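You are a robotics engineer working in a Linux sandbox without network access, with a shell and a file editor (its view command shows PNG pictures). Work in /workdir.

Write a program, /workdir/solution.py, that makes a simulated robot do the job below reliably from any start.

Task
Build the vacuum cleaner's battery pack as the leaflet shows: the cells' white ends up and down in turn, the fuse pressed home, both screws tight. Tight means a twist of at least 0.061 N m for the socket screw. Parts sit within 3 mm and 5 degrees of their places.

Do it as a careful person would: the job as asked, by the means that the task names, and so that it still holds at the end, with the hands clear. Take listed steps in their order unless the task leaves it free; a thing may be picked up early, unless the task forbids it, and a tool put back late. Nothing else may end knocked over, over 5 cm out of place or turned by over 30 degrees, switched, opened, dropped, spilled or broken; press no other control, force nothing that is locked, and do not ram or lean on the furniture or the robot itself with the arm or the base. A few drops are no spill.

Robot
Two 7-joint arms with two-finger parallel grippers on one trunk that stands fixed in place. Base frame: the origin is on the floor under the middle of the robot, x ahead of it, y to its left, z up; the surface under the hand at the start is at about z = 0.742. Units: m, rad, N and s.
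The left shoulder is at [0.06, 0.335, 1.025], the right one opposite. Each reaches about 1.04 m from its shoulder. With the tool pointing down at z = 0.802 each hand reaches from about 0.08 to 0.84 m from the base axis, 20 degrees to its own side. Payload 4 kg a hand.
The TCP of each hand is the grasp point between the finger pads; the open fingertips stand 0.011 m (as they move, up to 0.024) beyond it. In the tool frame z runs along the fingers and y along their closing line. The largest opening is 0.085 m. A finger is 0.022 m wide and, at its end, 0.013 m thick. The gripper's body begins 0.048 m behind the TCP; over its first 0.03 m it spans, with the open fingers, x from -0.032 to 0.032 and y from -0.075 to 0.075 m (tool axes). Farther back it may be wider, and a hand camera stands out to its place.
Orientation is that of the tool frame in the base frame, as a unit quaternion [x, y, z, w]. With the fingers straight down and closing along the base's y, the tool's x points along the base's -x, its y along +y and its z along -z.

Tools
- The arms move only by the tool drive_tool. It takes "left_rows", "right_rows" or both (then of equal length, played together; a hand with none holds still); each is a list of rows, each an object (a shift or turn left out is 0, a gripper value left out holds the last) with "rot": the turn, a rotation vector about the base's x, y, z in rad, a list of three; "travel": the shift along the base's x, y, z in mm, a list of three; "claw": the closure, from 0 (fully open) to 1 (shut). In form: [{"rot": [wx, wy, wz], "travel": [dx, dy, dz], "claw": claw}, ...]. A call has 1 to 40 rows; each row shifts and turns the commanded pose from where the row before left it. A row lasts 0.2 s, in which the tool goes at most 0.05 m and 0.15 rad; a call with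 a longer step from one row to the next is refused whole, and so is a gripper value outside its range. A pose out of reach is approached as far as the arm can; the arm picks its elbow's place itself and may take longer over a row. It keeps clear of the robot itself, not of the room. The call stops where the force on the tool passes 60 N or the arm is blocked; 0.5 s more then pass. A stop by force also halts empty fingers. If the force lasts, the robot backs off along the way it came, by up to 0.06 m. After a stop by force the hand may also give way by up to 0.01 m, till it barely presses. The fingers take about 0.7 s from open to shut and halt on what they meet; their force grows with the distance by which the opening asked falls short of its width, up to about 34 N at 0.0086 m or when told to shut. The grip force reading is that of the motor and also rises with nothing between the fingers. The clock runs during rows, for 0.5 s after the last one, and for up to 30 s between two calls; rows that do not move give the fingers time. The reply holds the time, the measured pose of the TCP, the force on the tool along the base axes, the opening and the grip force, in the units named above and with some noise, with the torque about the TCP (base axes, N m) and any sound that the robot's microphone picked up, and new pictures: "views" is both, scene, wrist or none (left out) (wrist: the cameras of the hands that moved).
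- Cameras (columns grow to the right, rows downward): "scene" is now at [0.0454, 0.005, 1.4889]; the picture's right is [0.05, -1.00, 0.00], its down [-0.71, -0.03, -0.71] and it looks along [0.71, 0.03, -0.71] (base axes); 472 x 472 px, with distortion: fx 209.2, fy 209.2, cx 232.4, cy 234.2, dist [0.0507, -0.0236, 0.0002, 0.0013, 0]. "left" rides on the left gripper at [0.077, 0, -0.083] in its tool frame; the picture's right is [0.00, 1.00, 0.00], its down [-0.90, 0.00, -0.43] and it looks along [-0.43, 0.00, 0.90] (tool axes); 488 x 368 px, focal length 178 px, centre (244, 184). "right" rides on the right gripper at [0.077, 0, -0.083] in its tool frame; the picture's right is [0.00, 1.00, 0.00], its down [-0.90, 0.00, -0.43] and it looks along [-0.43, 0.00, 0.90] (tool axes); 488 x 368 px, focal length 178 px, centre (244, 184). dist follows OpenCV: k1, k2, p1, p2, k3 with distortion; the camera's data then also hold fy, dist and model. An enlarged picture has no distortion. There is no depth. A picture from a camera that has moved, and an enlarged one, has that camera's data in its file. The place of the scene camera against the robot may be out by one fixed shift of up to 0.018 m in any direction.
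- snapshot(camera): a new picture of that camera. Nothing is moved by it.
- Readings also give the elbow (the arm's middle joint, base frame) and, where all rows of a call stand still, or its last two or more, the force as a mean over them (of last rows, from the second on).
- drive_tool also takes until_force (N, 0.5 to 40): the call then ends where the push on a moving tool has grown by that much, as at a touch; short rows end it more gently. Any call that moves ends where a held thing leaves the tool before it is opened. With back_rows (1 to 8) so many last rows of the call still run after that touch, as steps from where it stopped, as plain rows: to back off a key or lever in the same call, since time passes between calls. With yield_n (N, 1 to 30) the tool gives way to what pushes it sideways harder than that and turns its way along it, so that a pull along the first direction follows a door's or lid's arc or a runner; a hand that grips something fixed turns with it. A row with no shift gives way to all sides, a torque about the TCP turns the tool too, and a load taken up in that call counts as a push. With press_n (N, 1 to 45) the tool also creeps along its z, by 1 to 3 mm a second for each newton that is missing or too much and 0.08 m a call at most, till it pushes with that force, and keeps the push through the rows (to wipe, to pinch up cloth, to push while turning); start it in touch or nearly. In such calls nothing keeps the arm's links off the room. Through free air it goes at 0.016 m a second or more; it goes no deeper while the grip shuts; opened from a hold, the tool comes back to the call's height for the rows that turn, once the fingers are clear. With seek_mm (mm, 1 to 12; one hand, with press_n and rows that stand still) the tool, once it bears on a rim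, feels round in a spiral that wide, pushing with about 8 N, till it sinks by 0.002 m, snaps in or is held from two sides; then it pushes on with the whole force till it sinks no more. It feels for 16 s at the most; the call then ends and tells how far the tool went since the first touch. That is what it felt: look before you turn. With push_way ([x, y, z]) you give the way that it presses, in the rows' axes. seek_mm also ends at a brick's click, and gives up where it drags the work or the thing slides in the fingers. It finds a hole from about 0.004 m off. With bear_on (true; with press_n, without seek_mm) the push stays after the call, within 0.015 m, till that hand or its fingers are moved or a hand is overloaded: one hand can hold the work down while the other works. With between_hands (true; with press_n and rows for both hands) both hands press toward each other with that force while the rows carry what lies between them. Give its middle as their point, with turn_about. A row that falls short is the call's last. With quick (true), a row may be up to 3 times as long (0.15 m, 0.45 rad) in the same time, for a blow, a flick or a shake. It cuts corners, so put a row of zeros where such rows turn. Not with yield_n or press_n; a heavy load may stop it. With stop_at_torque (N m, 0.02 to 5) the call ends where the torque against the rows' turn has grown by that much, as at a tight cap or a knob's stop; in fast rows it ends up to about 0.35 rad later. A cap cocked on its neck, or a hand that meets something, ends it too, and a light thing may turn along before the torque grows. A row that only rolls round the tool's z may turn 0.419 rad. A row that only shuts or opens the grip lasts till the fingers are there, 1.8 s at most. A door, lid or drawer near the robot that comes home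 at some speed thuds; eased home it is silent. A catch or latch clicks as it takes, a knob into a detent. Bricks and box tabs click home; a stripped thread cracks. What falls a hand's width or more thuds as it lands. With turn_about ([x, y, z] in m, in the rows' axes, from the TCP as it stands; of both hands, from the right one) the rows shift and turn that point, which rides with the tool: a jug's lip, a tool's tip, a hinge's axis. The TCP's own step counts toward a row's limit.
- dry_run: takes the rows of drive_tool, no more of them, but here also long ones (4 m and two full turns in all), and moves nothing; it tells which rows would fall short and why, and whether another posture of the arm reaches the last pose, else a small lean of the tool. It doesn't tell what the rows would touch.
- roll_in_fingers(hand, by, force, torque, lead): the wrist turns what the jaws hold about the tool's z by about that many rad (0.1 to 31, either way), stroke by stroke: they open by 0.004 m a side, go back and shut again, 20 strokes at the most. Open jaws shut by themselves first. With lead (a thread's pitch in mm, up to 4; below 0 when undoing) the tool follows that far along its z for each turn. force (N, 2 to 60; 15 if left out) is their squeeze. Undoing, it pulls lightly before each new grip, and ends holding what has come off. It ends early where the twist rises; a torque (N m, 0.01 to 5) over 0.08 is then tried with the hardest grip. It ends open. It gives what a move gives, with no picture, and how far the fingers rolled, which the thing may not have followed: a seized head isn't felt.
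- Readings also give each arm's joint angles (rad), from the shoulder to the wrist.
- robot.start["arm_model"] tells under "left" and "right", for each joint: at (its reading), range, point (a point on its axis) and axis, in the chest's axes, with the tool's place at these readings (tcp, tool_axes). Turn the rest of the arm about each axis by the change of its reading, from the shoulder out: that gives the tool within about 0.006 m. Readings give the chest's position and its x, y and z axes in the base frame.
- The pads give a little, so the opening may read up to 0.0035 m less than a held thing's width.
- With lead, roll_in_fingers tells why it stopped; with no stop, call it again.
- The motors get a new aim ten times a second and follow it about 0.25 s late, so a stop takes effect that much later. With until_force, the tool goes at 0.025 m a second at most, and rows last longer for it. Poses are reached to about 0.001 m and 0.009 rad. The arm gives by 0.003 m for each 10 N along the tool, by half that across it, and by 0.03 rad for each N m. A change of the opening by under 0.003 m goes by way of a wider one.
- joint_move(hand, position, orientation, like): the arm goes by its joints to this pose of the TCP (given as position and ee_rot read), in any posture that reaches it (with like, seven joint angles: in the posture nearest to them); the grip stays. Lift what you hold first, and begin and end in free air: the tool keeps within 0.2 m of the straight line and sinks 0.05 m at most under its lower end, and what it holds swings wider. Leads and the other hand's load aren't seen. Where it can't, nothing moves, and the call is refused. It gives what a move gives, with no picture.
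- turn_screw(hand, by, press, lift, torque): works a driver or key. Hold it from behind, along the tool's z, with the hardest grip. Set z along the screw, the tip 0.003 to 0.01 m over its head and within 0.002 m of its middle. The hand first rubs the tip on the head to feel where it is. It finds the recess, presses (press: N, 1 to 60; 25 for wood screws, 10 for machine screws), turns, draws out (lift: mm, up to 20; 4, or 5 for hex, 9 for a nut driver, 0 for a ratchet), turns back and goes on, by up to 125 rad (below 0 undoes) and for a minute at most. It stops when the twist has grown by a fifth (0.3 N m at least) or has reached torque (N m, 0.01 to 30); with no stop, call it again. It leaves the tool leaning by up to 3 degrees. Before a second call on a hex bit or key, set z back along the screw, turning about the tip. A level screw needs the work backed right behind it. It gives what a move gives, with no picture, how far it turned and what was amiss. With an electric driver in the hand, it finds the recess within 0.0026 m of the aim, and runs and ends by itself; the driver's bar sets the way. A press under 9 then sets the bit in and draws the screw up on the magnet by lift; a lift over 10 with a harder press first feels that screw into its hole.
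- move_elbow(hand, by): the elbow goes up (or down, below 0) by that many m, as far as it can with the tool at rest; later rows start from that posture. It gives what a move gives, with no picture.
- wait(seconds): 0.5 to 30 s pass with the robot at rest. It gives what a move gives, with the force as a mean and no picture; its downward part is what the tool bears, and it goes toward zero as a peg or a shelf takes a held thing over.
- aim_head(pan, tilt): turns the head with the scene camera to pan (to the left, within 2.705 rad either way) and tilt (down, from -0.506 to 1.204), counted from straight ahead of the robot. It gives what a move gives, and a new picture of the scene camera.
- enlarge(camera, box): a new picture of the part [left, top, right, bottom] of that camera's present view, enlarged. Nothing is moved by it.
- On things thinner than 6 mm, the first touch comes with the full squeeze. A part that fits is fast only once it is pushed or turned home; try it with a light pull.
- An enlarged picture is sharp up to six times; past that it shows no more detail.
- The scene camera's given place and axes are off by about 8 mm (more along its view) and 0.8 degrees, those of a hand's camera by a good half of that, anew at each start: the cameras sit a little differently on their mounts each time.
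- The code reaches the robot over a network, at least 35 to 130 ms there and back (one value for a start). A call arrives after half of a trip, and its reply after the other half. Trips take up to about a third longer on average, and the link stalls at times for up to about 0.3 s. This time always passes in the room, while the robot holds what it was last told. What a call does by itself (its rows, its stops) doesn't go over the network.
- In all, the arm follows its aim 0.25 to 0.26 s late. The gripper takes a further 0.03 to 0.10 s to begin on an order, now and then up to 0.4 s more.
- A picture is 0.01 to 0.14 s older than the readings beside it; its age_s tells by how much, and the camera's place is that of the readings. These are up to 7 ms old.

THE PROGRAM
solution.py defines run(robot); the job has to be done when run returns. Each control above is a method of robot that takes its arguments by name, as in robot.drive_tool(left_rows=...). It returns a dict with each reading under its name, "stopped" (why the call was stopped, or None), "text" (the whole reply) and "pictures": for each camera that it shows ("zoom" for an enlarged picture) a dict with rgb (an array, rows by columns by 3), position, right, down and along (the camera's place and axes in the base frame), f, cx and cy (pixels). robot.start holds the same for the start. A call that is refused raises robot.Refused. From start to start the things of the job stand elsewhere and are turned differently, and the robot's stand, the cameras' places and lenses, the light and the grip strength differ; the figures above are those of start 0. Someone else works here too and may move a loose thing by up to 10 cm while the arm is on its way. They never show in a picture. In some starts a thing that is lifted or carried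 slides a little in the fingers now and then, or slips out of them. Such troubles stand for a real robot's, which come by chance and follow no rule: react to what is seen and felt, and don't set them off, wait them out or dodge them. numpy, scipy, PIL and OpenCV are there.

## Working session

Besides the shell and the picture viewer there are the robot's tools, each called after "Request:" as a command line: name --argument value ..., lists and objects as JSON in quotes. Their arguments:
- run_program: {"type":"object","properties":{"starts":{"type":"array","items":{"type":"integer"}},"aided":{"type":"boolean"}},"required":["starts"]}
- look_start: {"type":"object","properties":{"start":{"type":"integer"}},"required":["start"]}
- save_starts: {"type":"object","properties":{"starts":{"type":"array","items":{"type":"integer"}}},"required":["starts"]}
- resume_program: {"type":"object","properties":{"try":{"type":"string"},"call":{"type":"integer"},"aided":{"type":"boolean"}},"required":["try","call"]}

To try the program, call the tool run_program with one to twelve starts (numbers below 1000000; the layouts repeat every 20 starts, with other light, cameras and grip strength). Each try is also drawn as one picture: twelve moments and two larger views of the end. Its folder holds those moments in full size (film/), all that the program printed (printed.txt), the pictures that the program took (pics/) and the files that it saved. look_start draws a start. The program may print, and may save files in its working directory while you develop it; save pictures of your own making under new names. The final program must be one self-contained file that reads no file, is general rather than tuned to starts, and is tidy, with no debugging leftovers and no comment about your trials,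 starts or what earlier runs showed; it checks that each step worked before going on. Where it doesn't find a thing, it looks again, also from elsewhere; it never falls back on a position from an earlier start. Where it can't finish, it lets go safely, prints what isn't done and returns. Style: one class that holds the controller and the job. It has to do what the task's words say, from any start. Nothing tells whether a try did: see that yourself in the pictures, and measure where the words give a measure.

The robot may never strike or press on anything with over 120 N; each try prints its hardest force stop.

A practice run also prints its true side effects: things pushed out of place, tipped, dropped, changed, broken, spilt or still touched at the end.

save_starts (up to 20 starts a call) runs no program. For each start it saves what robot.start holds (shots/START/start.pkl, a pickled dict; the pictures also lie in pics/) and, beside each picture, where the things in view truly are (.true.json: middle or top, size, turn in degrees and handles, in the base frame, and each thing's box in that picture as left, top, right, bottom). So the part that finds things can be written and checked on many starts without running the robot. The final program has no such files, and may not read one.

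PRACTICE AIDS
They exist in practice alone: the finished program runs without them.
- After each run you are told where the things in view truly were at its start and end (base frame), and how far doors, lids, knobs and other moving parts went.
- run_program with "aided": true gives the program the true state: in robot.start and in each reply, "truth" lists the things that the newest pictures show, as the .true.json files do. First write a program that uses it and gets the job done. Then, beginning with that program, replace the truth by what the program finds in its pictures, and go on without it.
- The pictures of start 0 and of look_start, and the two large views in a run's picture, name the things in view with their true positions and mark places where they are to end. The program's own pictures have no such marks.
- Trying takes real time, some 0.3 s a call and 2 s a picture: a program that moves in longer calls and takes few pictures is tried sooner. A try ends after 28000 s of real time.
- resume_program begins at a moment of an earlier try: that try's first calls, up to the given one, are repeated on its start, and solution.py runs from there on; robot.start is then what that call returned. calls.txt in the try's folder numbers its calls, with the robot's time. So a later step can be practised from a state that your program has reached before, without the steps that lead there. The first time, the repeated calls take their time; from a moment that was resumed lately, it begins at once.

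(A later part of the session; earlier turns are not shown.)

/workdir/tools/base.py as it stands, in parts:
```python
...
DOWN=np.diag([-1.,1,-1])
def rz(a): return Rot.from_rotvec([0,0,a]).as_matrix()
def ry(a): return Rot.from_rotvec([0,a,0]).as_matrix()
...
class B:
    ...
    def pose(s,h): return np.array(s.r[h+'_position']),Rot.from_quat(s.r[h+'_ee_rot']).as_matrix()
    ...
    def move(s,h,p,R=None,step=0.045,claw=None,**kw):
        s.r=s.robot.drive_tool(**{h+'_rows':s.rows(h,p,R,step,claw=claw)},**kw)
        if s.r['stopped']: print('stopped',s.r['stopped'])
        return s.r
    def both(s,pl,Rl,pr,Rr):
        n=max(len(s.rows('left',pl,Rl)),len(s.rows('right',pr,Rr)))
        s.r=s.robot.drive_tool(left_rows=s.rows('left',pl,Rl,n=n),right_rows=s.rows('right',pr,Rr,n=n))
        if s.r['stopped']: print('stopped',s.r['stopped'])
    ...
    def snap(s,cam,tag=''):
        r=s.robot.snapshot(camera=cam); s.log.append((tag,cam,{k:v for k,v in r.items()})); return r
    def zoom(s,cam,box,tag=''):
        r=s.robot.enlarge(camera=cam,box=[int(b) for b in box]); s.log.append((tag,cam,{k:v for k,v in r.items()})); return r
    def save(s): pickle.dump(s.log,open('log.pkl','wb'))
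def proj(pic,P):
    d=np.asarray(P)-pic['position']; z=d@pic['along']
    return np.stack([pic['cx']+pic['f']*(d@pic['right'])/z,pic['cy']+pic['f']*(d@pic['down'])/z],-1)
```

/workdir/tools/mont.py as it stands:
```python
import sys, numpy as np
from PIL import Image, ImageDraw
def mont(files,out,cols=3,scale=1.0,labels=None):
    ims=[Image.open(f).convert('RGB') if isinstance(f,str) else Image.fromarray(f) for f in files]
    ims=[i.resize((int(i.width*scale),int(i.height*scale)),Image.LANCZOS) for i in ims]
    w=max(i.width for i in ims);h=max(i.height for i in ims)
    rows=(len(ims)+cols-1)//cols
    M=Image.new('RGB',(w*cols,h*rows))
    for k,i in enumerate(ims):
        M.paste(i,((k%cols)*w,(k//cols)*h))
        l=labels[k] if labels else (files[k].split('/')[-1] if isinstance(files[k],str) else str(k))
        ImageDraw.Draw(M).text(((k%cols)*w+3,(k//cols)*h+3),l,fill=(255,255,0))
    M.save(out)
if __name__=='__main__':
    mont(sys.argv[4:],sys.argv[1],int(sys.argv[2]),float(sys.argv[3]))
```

View /workdir/tmp/a.png

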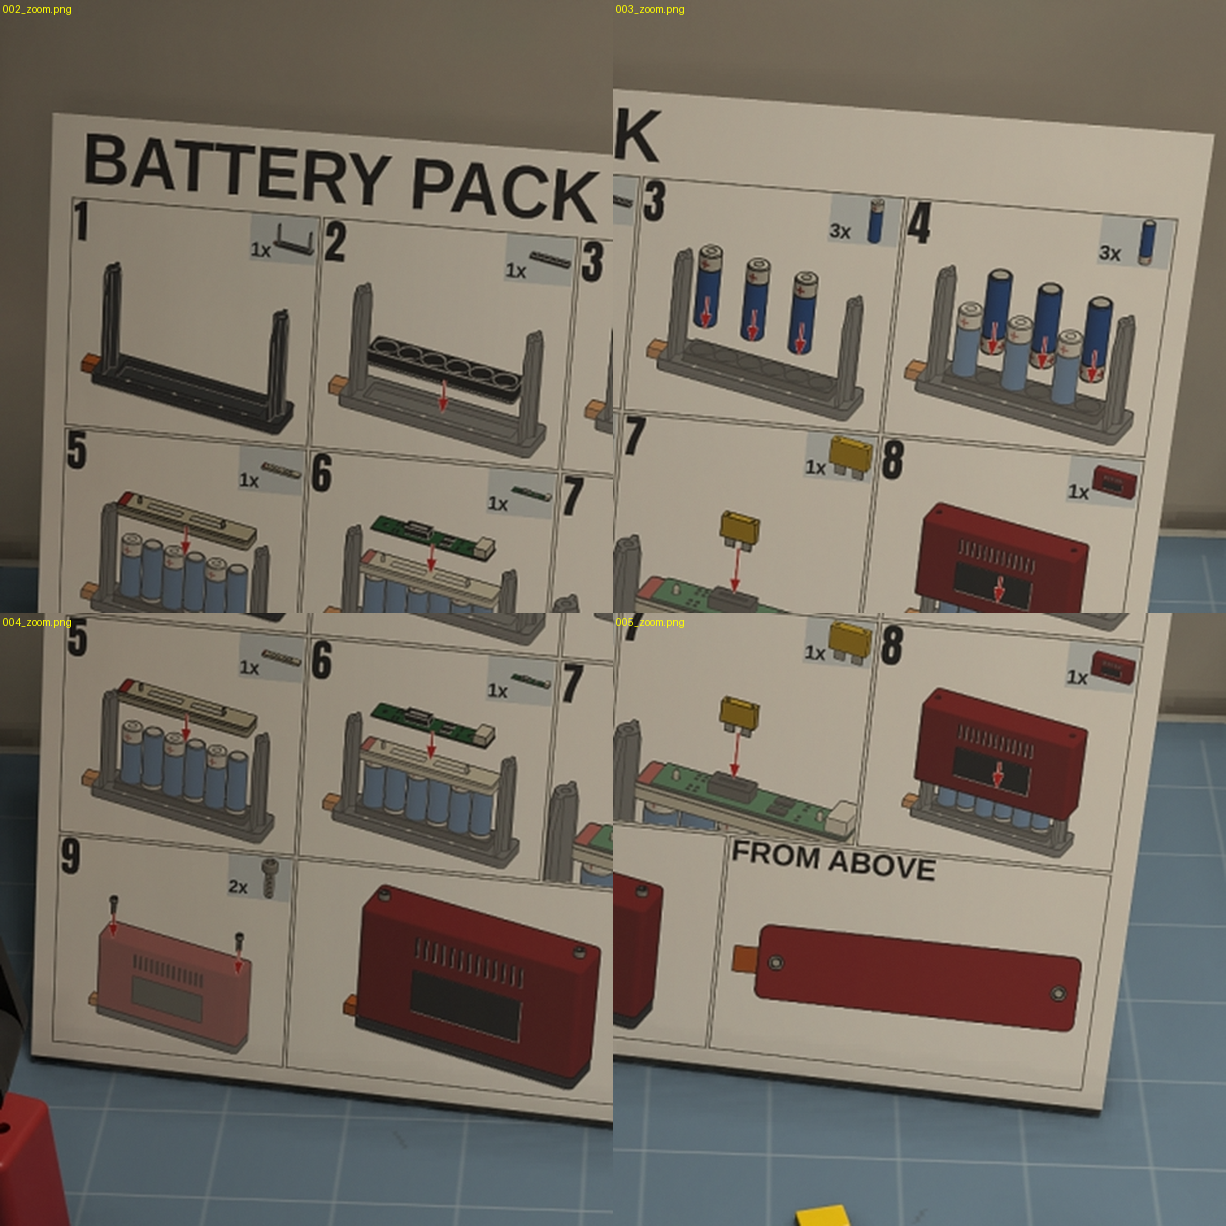

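Request:
run_program --starts '[10,11,12,13,14,15,16,17,18,19]' --aided true

```text
start 10: the program ran to its end; ended at 10 s after 9 calls; force stops 0; side effects: none; picture: runs/005_start10/film.png
truly, at the start (base frame, m): lower cell carrier middle [0.609, 0.147, 0.748], turned 78.0 degrees; pack cell middle [0.398, -0.184, 0.755], turned -85.0 degrees; pack cell middle [0.401, -0.217, 0.755], turned -85.0 degrees; pack cell middle [0.403, -0.25, 0.755], turned -85.0 degrees; pack cell middle [0.406, -0.283, 0.755], turned -85.0 degrees; pack cell middle [0.409, -0.316, 0.755], turned -85.0 degrees; pack cell middle [0.411, -0.349, 0.755], turned -85.0 degrees; upper cell carrier middle [0.292, 0.035, 0.75], turned -59.0 degrees; protection board middle [0.352, 0.181, 0.747], turned -177.0 degrees; pack hood middle [0.527, 0.184, 0.787], turned 88.0 degrees; pack fuse middle [0.569, -0.146, 0.744], turned -149.0 degrees; socket screw middle [0.317, -0.136, 0.752], turned -81.0 degrees; socket screw middle [0.498, -0.038, 0.752], turned -46.0 degrees; hex screwdriver middle [0.531, -0.251, 0.823], turned -92.0 degrees; screwdriver stand middle [0.532, -0.252, 0.765], turned -92.0 degrees; new cell tray middle [0.405, -0.266, 0.747], turned -85.0 degrees
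truly, at the end (base frame, m): lower cell carrier middle [0.609, 0.147, 0.748], turned 78.0 degrees; pack cell middle [0.398, -0.184, 0.755], turned -85.0 degrees; pack cell middle [0.401, -0.217, 0.755], turned -85.0 degrees; pack cell middle [0.403, -0.25, 0.755], turned -85.0 degrees; pack cell middle [0.406, -0.283, 0.755], turned -85.0 degrees; pack cell middle [0.409, -0.316, 0.755], turned -85.0 degrees; pack cell middle [0.411, -0.349, 0.755], turned -85.0 degrees; upper cell carrier middle [0.292, 0.035, 0.75], turned -59.0 degrees; protection board middle [0.352, 0.181, 0.747], turned -177.0 degrees; pack hood middle [0.527, 0.184, 0.787], turned 88.0 degrees; pack fuse middle [0.569, -0.146, 0.744], turned -149.0 degrees; socket screw middle [0.317, -0.136, 0.752], turned -81.0 degrees; socket screw middle [0.498, -0.038, 0.752], turned -46.0 degrees; hex screwdriver middle [0.531, -0.251, 0.823], turned -92.0 degrees; screw block middle [0.505, -0.145, 0.748], turned -90.0 degrees; screwdriver stand middle [0.532, -0.252, 0.765], turned -92.0 degrees

start 11: the program ran to its end; ended at 8 s after 9 calls; force stops 0; side effects: none; picture: runs/005_start11/film.png
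truly, at the start (base frame, m): lower cell carrier middle [0.312, 0.375, 0.748], turned 78.0 degrees; pack cell middle [0.316, -0.1, 0.755], turned -78.0 degrees; pack cell middle [0.322, -0.132, 0.755], turned -78.0 degrees; pack cell middle [0.329, -0.164, 0.755], turned -78.0 degrees; pack cell middle [0.336, -0.197, 0.755], turned -78.0 degrees; pack cell middle [0.342, -0.229, 0.755], turned -78.0 degrees; pack cell middle [0.349, -0.261, 0.755], turned -78.0 degrees; upper cell carrier middle [0.31, 0.19, 0.75], turned 84.0 degrees; protection board middle [0.325, 0.399, 0.76], turned 58.0 degrees; pack hood middle [0.551, 0.411, 0.787], turned -117.0 degrees; pack fuse middle [0.466, 0.152, 0.744], turned 33.0 degrees; socket screw middle [0.42, -0.159, 0.752], turned -69.0 degrees; hex screwdriver middle [0.514, -0.141, 0.823], turned -109.0 degrees; board rest middle [0.45, 0.345, 0.748], turned -90.0 degrees; screwdriver stand middle [0.514, -0.143, 0.765], turned -109.0 degrees; new cell tray middle [0.332, -0.18, 0.747], turned -78.0 degrees
truly, at the end (base frame, m): lower cell carrier middle [0.312, 0.375, 0.748], turned 78.0 degrees; pack cell middle [0.316, -0.1, 0.755], turned -78.0 degrees; pack cell middle [0.322, -0.132, 0.755], turned -78.0 degrees; pack cell middle [0.329, -0.164, 0.755], turned -78.0 degrees; pack cell middle [0.336, -0.197, 0.755], turned -78.0 degrees; pack cell middle [0.342, -0.229, 0.755], turned -78.0 degrees; pack cell middle [0.349, -0.261, 0.755], turned -78.0 degrees; upper cell carrier middle [0.31, 0.19, 0.75], turned 84.0 degrees; protection board middle [0.325, 0.399, 0.76], turned 58.0 degrees; pack hood middle [0.551, 0.411, 0.787], turned -117.0 degrees; pack fuse middle [0.466, 0.152, 0.744], turned 33.0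 degrees; socket screw middle [0.478, 0.102, 0.752], turned 168.0 degrees; socket screw middle [0.42, -0.159, 0.752], turned -69.0 degrees; hex screwdriver middle [0.514, -0.141, 0.823], turned -109.0 degrees; screwdriver stand middle [0.514, -0.143, 0.765], turned -109.0 degrees; board rest middle [0.45, 0.345, 0.748], turned -90.0 degrees

start 12: the program ran to its end; ended at 10 s after 9 calls; force stops 0; side effects: none; picture: runs/005_start12/film.png
truly, at the start (base frame, m): lower cell carrier middle [0.667, 0.314, 0.748], turned -102.0 degrees; pack cell middle [0.364, -0.141, 0.755], turned -87.0 degrees; pack cell middle [0.366, -0.174, 0.755], turned -87.0 degrees; pack cell middle [0.367, -0.207, 0.755], turned -87.0 degrees; pack cell middle [0.369, -0.24, 0.755], turned -87.0 degrees; pack cell middle [0.371, -0.273, 0.755], turned -87.0 degrees; pack cell middle [0.373, -0.306, 0.755], turned -87.0 degrees; upper cell carrier middle [0.369, 0.379, 0.75], turned -64.0 degrees; protection board middle [0.673, 0.027, 0.747], turned -92.0 degrees; pack hood middle [0.567, 0.329, 0.787], turned -102.0 degrees; pack fuse middle [0.506, 0.099, 0.744], turned 164.0 degrees; socket screw middle [0.345, -0.049, 0.752], turned -171.0 degrees; socket screw middle [0.382, 0.048, 0.752], turned 78.0 degrees; hex screwdriver middle [0.631, -0.188, 0.823], turned -75.0 degrees; screwdriver stand middle [0.632, -0.189, 0.765], turned -75.0 degrees; screw block middle [0.555, -0.095, 0.748], turned -90.0 degrees
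truly, at the end (base frame, m): lower cell carrier middle [0.667, 0.314, 0.748], turned -102.0 degrees; pack cell middle [0.364, -0.141, 0.755], turned -87.0 degrees; pack cell middle [0.366, -0.174, 0.755], turned -87.0 degrees; pack cell middle [0.367, -0.207, 0.755], turned -87.0 degrees; pack cell middle [0.369, -0.24, 0.755], turned -87.0 degrees; pack cell middle [0.371, -0.273, 0.755], turned -87.0 degrees; pack cell middle [0.373, -0.306, 0.755], turned -87.0 degrees; upper cell carrier middle [0.369, 0.379, 0.75], turned -64.0 degrees; protection board middle [0.673, 0.027, 0.747], turned -92.0 degrees; pack hood middle [0.567, 0.329, 0.787], turned -102.0 degrees; pack fuse middle [0.506, 0.099, 0.744], turned 164.0 degrees; socket screw middle [0.345, -0.049, 0.752], turned -171.0 degrees; socket screw middle [0.382, 0.048, 0.752], turned 78.0 degrees; hex screwdriver middle [0.631, -0.188, 0.823], turned -75.0 degrees; board rest middle [0.5, 0.295, 0.748], turned -90.0 degrees; screw block middle [0.555, -0.095, 0.748], turned -90.0 degrees

start 13: the program ran to its end; ended at 9 s after 9 calls; force stops 0; side effects: none; picture: runs/005_start13/film.png
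truly, at the start (base frame, m): lower cell carrier middle [0.308, 0.238, 0.748], turned 59.0 degrees; pack cell middle [0.322, -0.196, 0.755], turned -82.0 degrees; pack cell middle [0.327, -0.228, 0.755], turned -82.0 degrees; pack cell middle [0.331, -0.261, 0.755], turned -82.0 degrees; pack cell middle [0.336, -0.294, 0.755], turned -82.0 degrees; pack cell middle [0.34, -0.326, 0.755], turned -82.0 degrees; pack cell middle [0.345, -0.359, 0.755], turned -82.0 degrees; upper cell carrier middle [0.55, 0.202, 0.75], turned 103.0 degrees; protection board middle [0.317, 0.197, 0.756], turned 33.0 degrees; pack hood middle [0.464, 0.239, 0.787], turned -86.0 degrees; pack fuse middle [0.549, -0.007, 0.744], turned 145.0 degrees; socket screw middle [0.29, 0.008, 0.752], turned 24.0 degrees; socket screw middle [0.396, 0.002, 0.752], turned -93.0 degrees; hex screwdriver middle [0.467, -0.256, 0.823], turned -89.0 degrees; screwdriver stand middle [0.468, -0.258, 0.765], turned -89.0 degrees; fuse block middle [0.465, 0.045, 0.747], turned -90.0 degrees
truly, at the end (base frame, m): lower cell carrier middle [0.308, 0.238, 0.748], turned 59.0 degrees; pack cell middle [0.322, -0.196, 0.755], turned -82.0 degrees; pack cell middle [0.327, -0.228, 0.755], turned -82.0 degrees; pack cell middle [0.331, -0.261, 0.755], turned -82.0 degrees; pack cell middle [0.336, -0.294, 0.755], turned -82.0 degrees; pack cell middle [0.34, -0.326, 0.755], turned -82.0 degrees; pack cell middle [0.345, -0.359, 0.755], turned -82.0 degrees; upper cell carrier middle [0.55, 0.202, 0.75], turned 103.0 degrees; protection board middle [0.317, 0.197, 0.756], turned 33.0 degrees; pack hood middle [0.464, 0.239, 0.787], turned -86.0 degrees; pack fuse middle [0.549, -0.007, 0.744], turned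 145.0 degrees; socket screw middle [0.396, 0.002, 0.752], turned -93.0 degrees; hex screwdriver middle [0.467, -0.256, 0.823], turned -89.0 degrees; screw block middle [0.455, -0.145, 0.748], turned -90.0 degrees; screwdriver stand middle [0.468, -0.258, 0.765], turned -89.0 degrees; leaflet middle [0.723, -0.028, 0.875], turned -84.0 degrees

start 14: the program ran to its end; ended at 9 s after 9 calls; force stops 0; side effects: none; picture: runs/005_start14/film.png
truly, at the start (base frame, m): lower cell carrier middle [0.42, 0.346, 0.748], turned 77.0 degrees; pack cell middle [0.469, -0.16, 0.755], turned -101.0 degrees; pack cell middle [0.463, -0.192, 0.755], turned -101.0 degrees; pack cell middle [0.456, -0.225, 0.755], turned -101.0 degrees; pack cell middle [0.45, -0.257, 0.755], turned -101.0 degrees; pack cell middle [0.443, -0.289, 0.755], turned -101.0 degrees; pack cell middle [0.437, -0.322, 0.755], turned -101.0 degrees; upper cell carrier middle [0.483, 0.276, 0.75], turned -87.0 degrees; protection board middle [0.621, 0.05, 0.747], turned -164.0 degrees; pack hood middle [0.72, 0.255, 0.787], turned -75.0 degrees; pack fuse middle [0.679, 0.114, 0.744], turned 85.0 degrees; new cell tray middle [0.453, -0.241, 0.747], turned -101.0 degrees; pack base middle [0.495, 0.062, 0.79], turned -90.0 degrees; hex screwdriver middle [0.697, -0.096, 0.823], turned -55.0 degrees; board rest middle [0.55, 0.295, 0.748], turned -90.0 degrees; screw block middle [0.605, -0.095, 0.748], turned -90.0 degrees
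truly, at the end (base frame, m): lower cell carrier middle [0.42, 0.346, 0.748], turned 77.0 degrees; pack cell middle [0.469, -0.16, 0.755], turned -101.0 degrees; pack cell middle [0.463, -0.192, 0.755], turned -101.0 degrees; pack cell middle [0.456, -0.225, 0.755], turned -101.0 degrees; pack cell middle [0.45, -0.257, 0.755], turned -101.0 degrees; pack cell middle [0.443, -0.289, 0.755], turned -101.0 degrees; pack cell middle [0.437, -0.322, 0.755], turned -101.0 degrees; upper cell carrier middle [0.483, 0.276, 0.75], turned -87.0 degrees; protection board middle [0.621, 0.05, 0.747], turned -164.0 degrees; pack hood middle [0.72, 0.255, 0.787], turned -75.0 degrees; pack fuse middle [0.679, 0.114, 0.744], turned 85.0 degrees; socket screw middle [0.45, 0.036, 0.752], turned -98.0 degrees; socket screw middle [0.439, 0.008, 0.752], turned 18.0 degrees; hex screwdriver middle [0.697, -0.096, 0.823], turned -55.0 degrees; board rest middle [0.55, 0.295, 0.748], turned -90.0 degrees; screw block middle [0.605, -0.095, 0.748], turned -90.0 degrees

start 15: the program ran to its end; ended at 9 s after 9 calls; force stops 0; side effects: none; picture: runs/005_start15/film.png
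truly, at the start (base frame, m): lower cell carrier middle [0.417, 0.164, 0.748], turned -96.0 degrees; pack cell middle [0.482, -0.262, 0.755], turned -107.0 degrees; pack cell middle [0.472, -0.294, 0.755], turned -107.0 degrees; pack cell middle [0.463, -0.325, 0.755], turned -107.0 degrees; pack cell middle [0.453, -0.357, 0.755], turned -107.0 degrees; pack cell middle [0.443, -0.388, 0.755], turned -107.0 degrees; pack cell middle [0.434, -0.42, 0.755], turned -107.0 degrees; upper cell carrier middle [0.504, 0.208, 0.75], turned -91.0 degrees; protection board middle [0.415, 0.07, 0.755], turned -74.0 degrees; pack hood middle [0.631, 0.266, 0.787], turned -90.0 degrees; pack fuse middle [0.511, -0.18, 0.744], turned -80.0 degrees; socket screw middle [0.407, -0.073, 0.752], turned 102.0 degrees; hex screwdriver middle [0.601, -0.299, 0.823], turned -110.0 degrees; board rest middle [0.55, 0.195, 0.748], turned -90.0 degrees; pack base middle [0.495, -0.038, 0.79], turned -90.0 degrees; fuse block middle [0.615, -0.005, 0.747], turned -90.0 degrees
truly, at the end (base frame, m): lower cell carrier middle [0.417, 0.164, 0.748], turned -96.0 degrees; pack cell middle [0.482, -0.262, 0.755], turned -107.0 degrees; pack cell middle [0.472, -0.294, 0.755], turned -107.0 degrees; pack cell middle [0.463, -0.325, 0.755], turned -107.0 degrees; pack cell middle [0.453, -0.357, 0.755], turned -107.0 degrees; pack cell middle [0.443, -0.388, 0.755], turned -107.0 degrees; pack cell middle [0.434, -0.42, 0.755], turned -107.0 degrees; upper cell carrier middle [0.504, 0.208, 0.75], turned -91.0 degrees; protection board middle [0.415, 0.07, 0.755], turned -74.0 degrees; pack hood middle [0.631, 0.266, 0.787], turned -90.0 degrees; pack fuse middle [0.511, -0.18, 0.744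], turned -80.0 degrees; socket screw middle [0.602, -0.087, 0.752], turned -140.0 degrees; socket screw middle [0.407, -0.073, 0.752], turned 102.0 degrees; hex screwdriver middle [0.601, -0.299, 0.823], turned -110.0 degrees; pack base middle [0.495, -0.038, 0.79], turned -90.0 degrees; screw block middle [0.605, -0.195, 0.748], turned -90.0 degrees

start 16: the program ran to its end; ended at 10 s after 9 calls; force stops 0; side effects: none; picture: runs/005_start16/film.png
truly, at the start (base frame, m): lower cell carrier middle [0.414, 0.485, 0.748], turned -3.0 degrees; pack cell middle [0.444, -0.028, 0.755], turned -86.0 degrees; pack cell middle [0.446, -0.061, 0.755], turned -86.0 degrees; pack cell middle [0.448, -0.094, 0.755], turned -86.0 degrees; pack cell middle [0.451, -0.127, 0.755], turned -86.0 degrees; pack cell middle [0.453, -0.159, 0.755], turned -86.0 degrees; pack cell middle [0.455, -0.192, 0.755], turned -86.0 degrees; upper cell carrier middle [0.364, 0.178, 0.75], turned -68.0 degrees; protection board middle [0.385, 0.378, 0.747], turned -20.0 degrees; pack hood middle [0.543, 0.303, 0.787], turned 5.0 degrees; pack fuse middle [0.597, 0.124, 0.744], turned 113.0 degrees; hex screwdriver middle [0.579, -0.098, 0.823], turned -76.0 degrees; new cell tray middle [0.45, -0.11, 0.747], turned -86.0 degrees; board rest middle [0.5, 0.395, 0.748], turned -90.0 degrees; pack base middle [0.445, 0.162, 0.79], turned -90.0 degrees; screwdriver stand middle [0.58, -0.099, 0.765], turned -76.0 degrees
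truly, at the end (base frame, m): lower cell carrier middle [0.414, 0.485, 0.748], turned -3.0 degrees; pack cell middle [0.444, -0.028, 0.755], turned -86.0 degrees; pack cell middle [0.446, -0.061, 0.755], turned -86.0 degrees; pack cell middle [0.448, -0.094, 0.755], turned -86.0 degrees; pack cell middle [0.451, -0.127, 0.755], turned -86.0 degrees; pack cell middle [0.453, -0.159, 0.755], turned -86.0 degrees; pack cell middle [0.455, -0.192, 0.755], turned -86.0 degrees; upper cell carrier middle [0.364, 0.178, 0.75], turned -68.0 degrees; protection board middle [0.385, 0.378, 0.747], turned -20.0 degrees; pack hood middle [0.543, 0.303, 0.787], turned 5.0 degrees; pack fuse middle [0.597, 0.124, 0.744], turned 113.0 degrees; socket screw middle [0.51, 0.074, 0.752], turned 139.0 degrees; socket screw middle [0.619, 0.065, 0.752], turned -95.0 degrees; hex screwdriver middle [0.579, -0.098, 0.823], turned -76.0 degrees; screwdriver stand middle [0.58, -0.099, 0.765], turned -76.0 degrees; new cell tray middle [0.45, -0.11, 0.747], turned -86.0 degrees

start 17: the program ran to its end; ended at 8 s after 9 calls; force stops 0; side effects: none; picture: runs/005_start17/film.png
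truly, at the start (base frame, m): lower cell carrier middle [0.307, 0.09, 0.748], turned -46.0 degrees; pack cell middle [0.371, -0.202, 0.755], turned -76.0 degrees; pack cell middle [0.379, -0.234, 0.755], turned -76.0 degrees; pack cell middle [0.387, -0.266, 0.755], turned -76.0 degrees; pack cell middle [0.395, -0.298, 0.755], turned -76.0 degrees; pack cell middle [0.403, -0.331, 0.755], turned -76.0 degrees; pack cell middle [0.41, -0.363, 0.755], turned -76.0 degrees; upper cell carrier middle [0.343, 0.313, 0.75], turned 174.0 degrees; protection board middle [0.58, 0.046, 0.747], turned 89.0 degrees; pack hood middle [0.568, 0.276, 0.787], turned 115.0 degrees; pack fuse middle [0.287, 0.2, 0.744], turned 103.0 degrees; socket screw middle [0.304, -0.016, 0.752], turned -173.0 degrees; hex screwdriver middle [0.539, -0.229, 0.823], turned -70.0 degrees; screwdriver stand middle [0.54, -0.23, 0.765], turned -70.0 degrees; new cell tray middle [0.391, -0.282, 0.747], turned -76.0 degrees; screw block middle [0.505, -0.145, 0.748], turned -90.0 degrees
truly, at the end (base frame, m): lower cell carrier middle [0.307, 0.09, 0.748], turned -46.0 degrees; pack cell middle [0.371, -0.202, 0.755], turned -76.0 degrees; pack cell middle [0.379, -0.234, 0.755], turned -76.0 degrees; pack cell middle [0.387, -0.266, 0.755], turned -76.0 degrees; pack cell middle [0.395, -0.298, 0.755], turned -76.0 degrees; pack cell middle [0.403, -0.331, 0.755], turned -76.0 degrees; pack cell middle [0.41, -0.363, 0.755], turned -76.0 degrees; upper cell carrier middle [0.343, 0.313, 0.75], turned 174.0 degrees; protection board middle [0.58, 0.046, 0.747], turned 89.0 degrees; pack hood middle [0.568, 0.276, 0.787], turned 115.0 degrees; pack fuse middle [0.287, 0.2, 0.744], turned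 103.0 degrees; socket screw middle [0.304, -0.016, 0.752], turned -173.0 degrees; socket screw middle [0.569, -0.07, 0.752], turned -60.0 degrees; hex screwdriver middle [0.539, -0.229, 0.823], turned -70.0 degrees; screw block middle [0.505, -0.145, 0.748], turned -90.0 degrees; screwdriver stand middle [0.54, -0.23, 0.765], turned -70.0 degrees

start 18: the program ran to its end; ended at 9 s after 9 calls; force stops 0; side effects: none; picture: runs/005_start18/film.png
truly, at the start (base frame, m): lower cell carrier middle [0.549, 0.329, 0.748], turned -103.0 degrees; pack cell middle [0.391, -0.082, 0.755], turned -87.0 degrees; pack cell middle [0.393, -0.115, 0.755], turned -87.0 degrees; pack cell middle [0.395, -0.148, 0.755], turned -87.0 degrees; pack cell middle [0.396, -0.181, 0.755], turned -87.0 degrees; pack cell middle [0.398, -0.214, 0.755], turned -87.0 degrees; pack cell middle [0.4, -0.247, 0.755], turned -87.0 degrees; upper cell carrier middle [0.374, 0.257, 0.75], turned -121.0 degrees; protection board middle [0.57, 0.205, 0.747], turned 122.0 degrees; pack hood middle [0.649, 0.382, 0.787], turned -66.0 degrees; pack fuse middle [0.384, 0.028, 0.744], turned 82.0 degrees; socket screw middle [0.331, 0.073, 0.752], turned -152.0 degrees; socket screw middle [0.538, -0.208, 0.752], turned 137.0 degrees; hex screwdriver middle [0.607, -0.199, 0.823], turned -87.0 degrees; screwdriver stand middle [0.608, -0.201, 0.765], turned -87.0 degrees; screw block middle [0.555, -0.095, 0.748], turned -90.0 degrees
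truly, at the end (base frame, m): lower cell carrier middle [0.549, 0.329, 0.748], turned -103.0 degrees; pack cell middle [0.391, -0.082, 0.755], turned -87.0 degrees; pack cell middle [0.393, -0.115, 0.755], turned -87.0 degrees; pack cell middle [0.395, -0.148, 0.755], turned -87.0 degrees; pack cell middle [0.396, -0.181, 0.755], turned -87.0 degrees; pack cell middle [0.398, -0.214, 0.755], turned -87.0 degrees; pack cell middle [0.4, -0.247, 0.755], turned -87.0 degrees; upper cell carrier middle [0.374, 0.257, 0.75], turned -121.0 degrees; protection board middle [0.57, 0.205, 0.747], turned 122.0 degrees; pack hood middle [0.649, 0.382, 0.787], turned -66.0 degrees; pack fuse middle [0.384, 0.028, 0.744], turned 82.0 degrees; socket screw middle [0.331, 0.073, 0.752], turned -152.0 degrees; socket screw middle [0.538, -0.208, 0.752], turned 137.0 degrees; hex screwdriver middle [0.607, -0.199, 0.823], turned -87.0 degrees; board rest middle [0.5, 0.295, 0.748], turned -90.0 degrees; screw block middle [0.555, -0.095, 0.748], turned -90.0 degrees

start 19: the program ran to its end; ended at 8 s after 9 calls; force stops 0; side effects: none; picture: runs/005_start19/film.png
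truly, at the start (base frame, m): lower cell carrier middle [0.417, 0.39, 0.748], turned 86.0 degrees; pack cell middle [0.421, -0.058, 0.755], turned -81.0 degrees; pack cell middle [0.426, -0.09, 0.755], turned -81.0 degrees; pack cell middle [0.431, -0.123, 0.755], turned -81.0 degrees; pack cell middle [0.436, -0.156, 0.755], turned -81.0 degrees; pack cell middle [0.441, -0.188, 0.755], turned -81.0 degrees; pack cell middle [0.446, -0.221, 0.755], turned -81.0 degrees; upper cell carrier middle [0.485, 0.333, 0.75], turned -76.0 degrees; protection board middle [0.575, 0.119, 0.754], turned 52.0 degrees; pack hood middle [0.668, 0.288, 0.787], turned -109.0 degrees; pack fuse middle [0.687, 0.131, 0.744], turned 74.0 degrees; socket screw middle [0.426, 0.062, 0.752], turned -151.0 degrees; socket screw middle [0.418, 0.09, 0.752], turned 72.0 degrees; board rest middle [0.55, 0.345, 0.748], turned -90.0 degrees; pack base middle [0.495, 0.112, 0.79], turned -90.0 degrees; fuse block middle [0.615, 0.145, 0.747], turned -90.0 degrees
truly, at the end (base frame, m): lower cell carrier middle [0.417, 0.39, 0.748], turned 86.0 degrees; pack cell middle [0.421, -0.058, 0.755], turned -81.0 degrees; pack cell middle [0.426, -0.09, 0.755], turned -81.0 degrees; pack cell middle [0.431, -0.123, 0.755], turned -81.0 degrees; pack cell middle [0.436, -0.156, 0.755], turned -81.0 degrees; pack cell middle [0.441, -0.188, 0.755], turned -81.0 degrees; pack cell middle [0.446, -0.221, 0.755], turned -81.0 degrees; upper cell carrier middle [0.485, 0.333, 0.75], turned -76.0 degrees; protection board middle [0.575, 0.119, 0.754], turned 52.0 degrees; pack hood middle [0.668, 0.288, 0.787], turned -109.0 degrees; pack fuse middle [0.687, 0.131, 0.744], turned 74.0 degrees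; socket screw middle [0.426, 0.062, 0.752], turned -151.0 degrees; socket screw middle [0.418, 0.09, 0.752], turned 72.0 degrees; hex screwdriver middle [0.703, -0.106, 0.823], turned -121.0 degrees; board rest middle [0.55, 0.345, 0.748], turned -90.0 degrees; new cell tray middle [0.433, -0.139, 0.747], turned -81.0 degrees
```

```bash
cd /workdir; python3 - <<'EOF'
import sys,pickle,glob; sys.path.insert(0,'tools')
from mont import mont
L={s:pickle.load(open(glob.glob(f'runs/00[45]_start{s}/log.pkl')[0],'rb')) for s in range(20)}
ims=[L[s][0][2]['pictures']['zoom']['rgb'][60:420] for s in range(20)]
mont(ims,'tmp/lay.png',4,0.95,[str(s) for s in range(20)])
print(L[0][0][2].keys())
EOF
ls runs/004_start3/pics
```

```text
dict_keys(['stopped', 'text', '3.82 times; it has an f, cx and cy of its own', 'truth', 'pictures'])
000_left.json
000_left.png
000_right.json
000_right.png
000_scene.json
000_scene.png
003_scene.json
003_scene.png
004_zoom.json
004_zoom.png
005_zoom.json
005_zoom.png
007_left.json
007_left.png
008_zoom.json
008_zoom.png
009_right.json
009_right.png
010_zoom.json
010_zoom.png
```

View /workdir/tmp/lay.png

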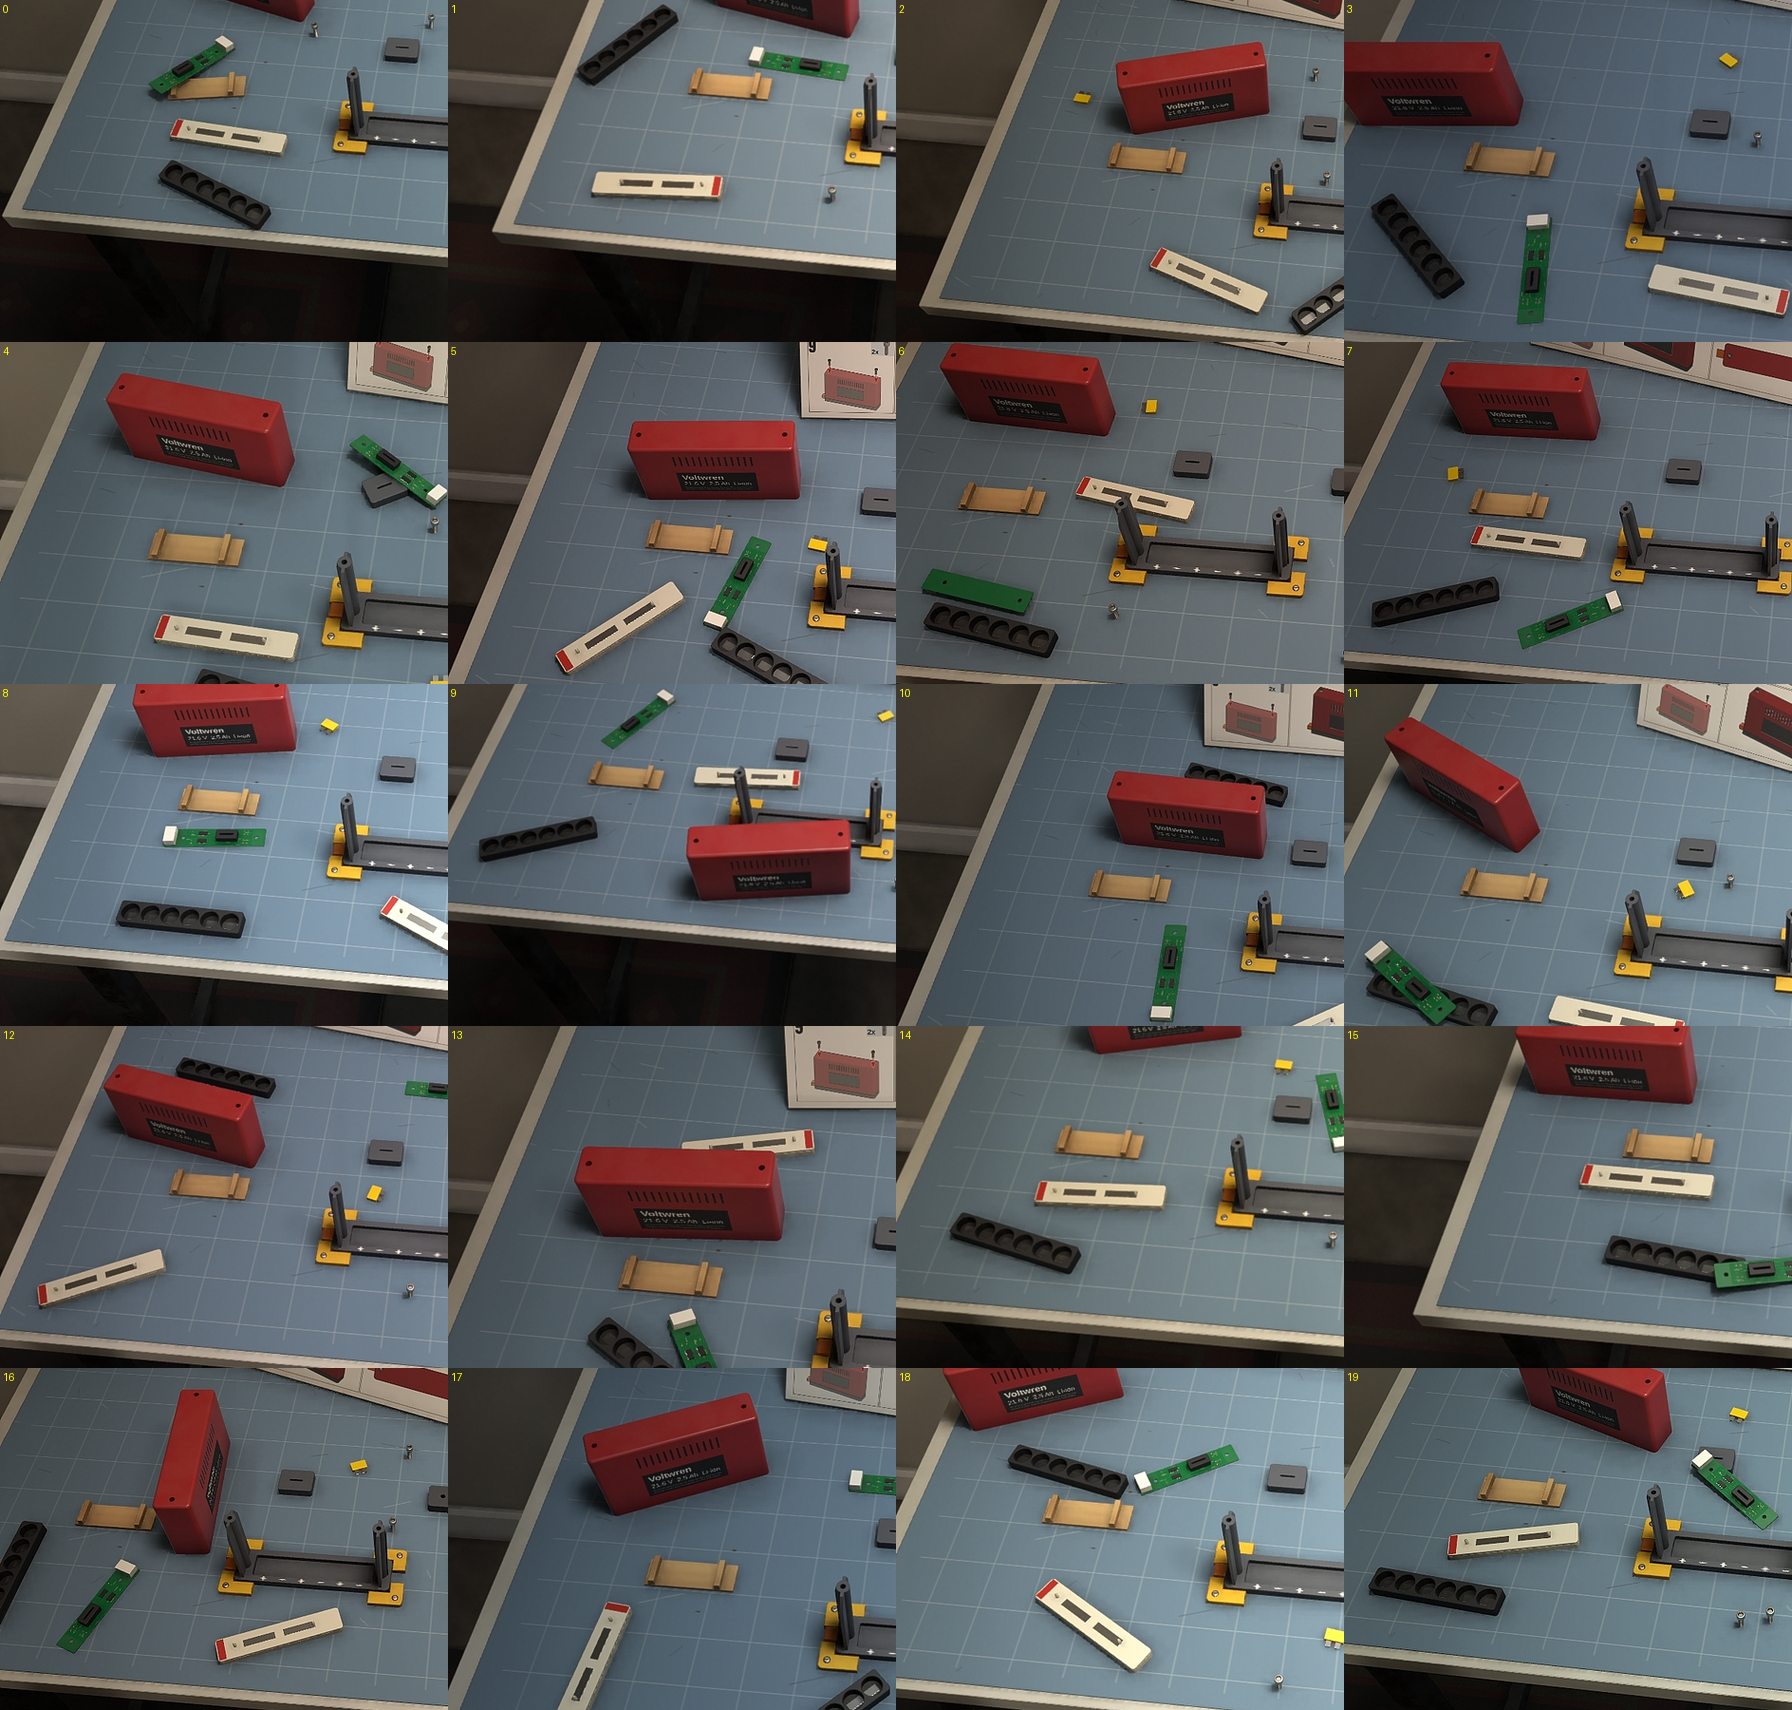

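```bash
cd /workdir; cat runs/004_start3/calls.txt; grep -c . runs/004_start3/printed.txt; grep -v -E "^(left|right|chest|head|time)" runs/004_start3/printed.txt
```

```text
1 5.1 s drive_tool
2 6.3 s aim_head
3 6.4 s enlarge
4 6.5 s enlarge
5 9.9 s drive_tool
6 10.0 s snapshot
7 10.1 s enlarge
8 10.3 s snapshot
9 10.4 s enlarge
44
```

```bash
cd /workdir
cat tools/base.py > solution.py; cat >> solution.py <<'EOF'
CAM=np.array([0.077,0,-0.0835])
def look(b,h,T,yaw,height,off=0.0,tilt=0.0,size=0.16,tag='',full=False):
    R=rz(yaw)@ry(tilt)@DOWN
    c=np.array(T)+rz(yaw)@np.array([-off,0,height])
    b.move(h,c-R@CAM,R)
    b.r=b.robot.wait(seconds=0.5)
    if full: b.snap(h,tag); b.log[-1][2]['state']=b.r
    if size:
        p,R=b.pose(h); s,c_=0.4305,0.9026
        pic=dict(position=p+R@CAM,right=R[:,1],down=R@[-c_,0,-s],along=R@[-s,0,c_],f=178.5,cx=244,cy=184)
        u,v=proj(pic,T); w=max(41,178.5*size/2/((T-pic['position'])@pic['along']))
        b.zoom(h,[u-w,v-w*.754,u+w,v+w*.754],tag); b.log[-1][2]['state']=b.r
def run(robot):
    b=B(robot); h='left'
    b.both([0.45,0.25,1.1],DOWN,[0.35,-0.55,1.1],DOWN)
    T=np.array([0.495,0.2,0.742])
    for yaw,tilt,off in [(0,0,0),(0,0.35,0),(0,-0.35,0.15),(1.57,0,0),(1.57,-0.35,0.15),(3.1,0.0,0),(3.1,0.35,0),(4.6,0,0),(3.1,0,0.1),(1.57,0,0.1)]:
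        look(b,h,T,yaw,0.3,off,tilt,size=0,tag='cal',full=True)
    base=np.array([0.495,0.062,0.76])
    for yaw,off in[(0,0),(0,0.12),(1.57,0.15),(3.1,0.12),(1.57,0)]:
        look(b,h,base,yaw,0.24,off,size=0.24,tag='base')
    for dy in(0.06,-0.06):
        look(b,h,base+[0,dy,-0.01],0,0.23,0.03,size=0.09,tag='base')
        look(b,h,base+[0,dy*1.28,0.07],0,0.16,0.1,size=0.05,tag='post')
        look(b,h,base+[0,dy*1.28,0.079],0,0.15,0.0,size=0.05,tag='post')
    for tag,T,size,hh in[('lower',[0.393,0.296,0.75],0.15,0.17),('board',[0.501,0.288,0.745],0.13,0.17),('upper',[0.402,0.028,0.755],0.15,0.22),('fuse',[0.676,0.189,0.745],0.04,0.13),('screw',[0.392,-0.083,0.755],0.04,0.15),('hood',[0.643,0.309,0.82],0.2,0.18)]:
        look(b,h,np.array(T),0,hh+0.08,0.05,size=0)
        look(b,h,np.array(T),0,hh,0.0,size=size,tag=tag)
        look(b,h,np.array(T),0,hh,0.1,size=size,tag=tag)
        look(b,h,np.array(T),0,hh+0.08,0.05,size=0)
        look(b,h,np.array(T),1.57,hh+0.08,0.05,size=0)
        look(b,h,np.array(T),1.57,hh,0.1,size=size,tag=tag)
        look(b,h,np.array(T),1.57,hh+0.1,0.05,size=0)
    b.save()
EOF
```

```text
(no output)
```

Request:
run_program --starts '[8]' --aided true

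```text
start 8: the program ran to its end; ended at 196 s after 166 calls; force stops 0; side effects: none; picture: runs/006_start8/film.png
truly, at the start (base frame, m): lower cell carrier middle [0.393, 0.296, 0.748], turned -91.0 degrees; pack cell middle [0.478, -0.152, 0.755], turned -90.0 degrees; pack cell middle [0.478, -0.185, 0.755], turned -90.0 degrees; pack cell middle [0.478, -0.218, 0.755], turned -90.0 degrees; pack cell middle [0.478, -0.251, 0.755], turned -90.0 degrees; pack cell middle [0.479, -0.284, 0.755], turned -90.0 degrees; pack cell middle [0.479, -0.317, 0.755], turned -90.0 degrees; upper cell carrier middle [0.402, 0.028, 0.75], turned -116.0 degrees; protection board middle [0.501, 0.288, 0.747], turned 96.0 degrees; pack hood middle [0.643, 0.309, 0.787], turned -81.0 degrees; pack fuse middle [0.676, 0.189, 0.744], turned 62.0 degrees; socket screw middle [0.392, -0.083, 0.752], turned 54.0 degrees; socket screw middle [0.432, -0.076, 0.752], turned 46.0 degrees; board rest middle [0.55, 0.295, 0.748], turned -90.0 degrees; pack base middle [0.495, 0.062, 0.79], turned -90.0 degrees; fuse block middle [0.615, 0.095, 0.747], turned -90.0 degrees
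truly, at the end (base frame, m): lower cell carrier middle [0.393, 0.296, 0.748], turned -91.0 degrees; pack cell middle [0.478, -0.152, 0.755], turned -90.0 degrees; pack cell middle [0.478, -0.185, 0.755], turned -90.0 degrees; pack cell middle [0.478, -0.218, 0.755], turned -90.0 degrees; pack cell middle [0.478, -0.251, 0.755], turned -90.0 degrees; pack cell middle [0.479, -0.284, 0.755], turned -90.0 degrees; pack cell middle [0.479, -0.317, 0.755], turned -90.0 degrees; upper cell carrier middle [0.402, 0.028, 0.75], turned -116.0 degrees; protection board middle [0.501, 0.288, 0.747], turned 96.0 degrees; pack hood middle [0.62, 0.306, 0.787], turned -97.0 degrees; pack fuse middle [0.676, 0.189, 0.744], turned 62.0 degrees; board rest middle [0.55, 0.295, 0.748], turned -90.0 degrees; game pad back shell middle [0.446, -0.545, 0.753], turned -90.0 degrees; fuse block middle [0.615, 0.095, 0.747], turned -90.0 degrees; game pad board middle [0.56, -0.54, 0.758], turned -90.0 degrees; pack base middle [0.495, 0.062, 0.79], turned -90.0 degrees
```

```bash
cd /workdir; python3 - <<'EOF'
import sys,pickle,glob; sys.path.insert(0,'tools')
from mont import mont
L=pickle.load(open('runs/006_start8/log.pkl','rb'))
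def im(e): return list(e[2]['pictures'].values())[0]['rgb']
idx=[i for i,e in enumerate(L) if e[0] in('base','post')]
mont([im(L[i]) for i in [0]+idx],'tmp/a.png',3,1,[f'{i} {L[i][0]}' for i in [0]+idx])
idx=[i for i,e in enumerate(L) if e[0] not in('base','post','cal')]
mont([im(L[i]) for i in idx],'tmp/b.png',3,1,[f'{i} {L[i][0]}' for i in idx])
EOF
```

```text
(no output)
```

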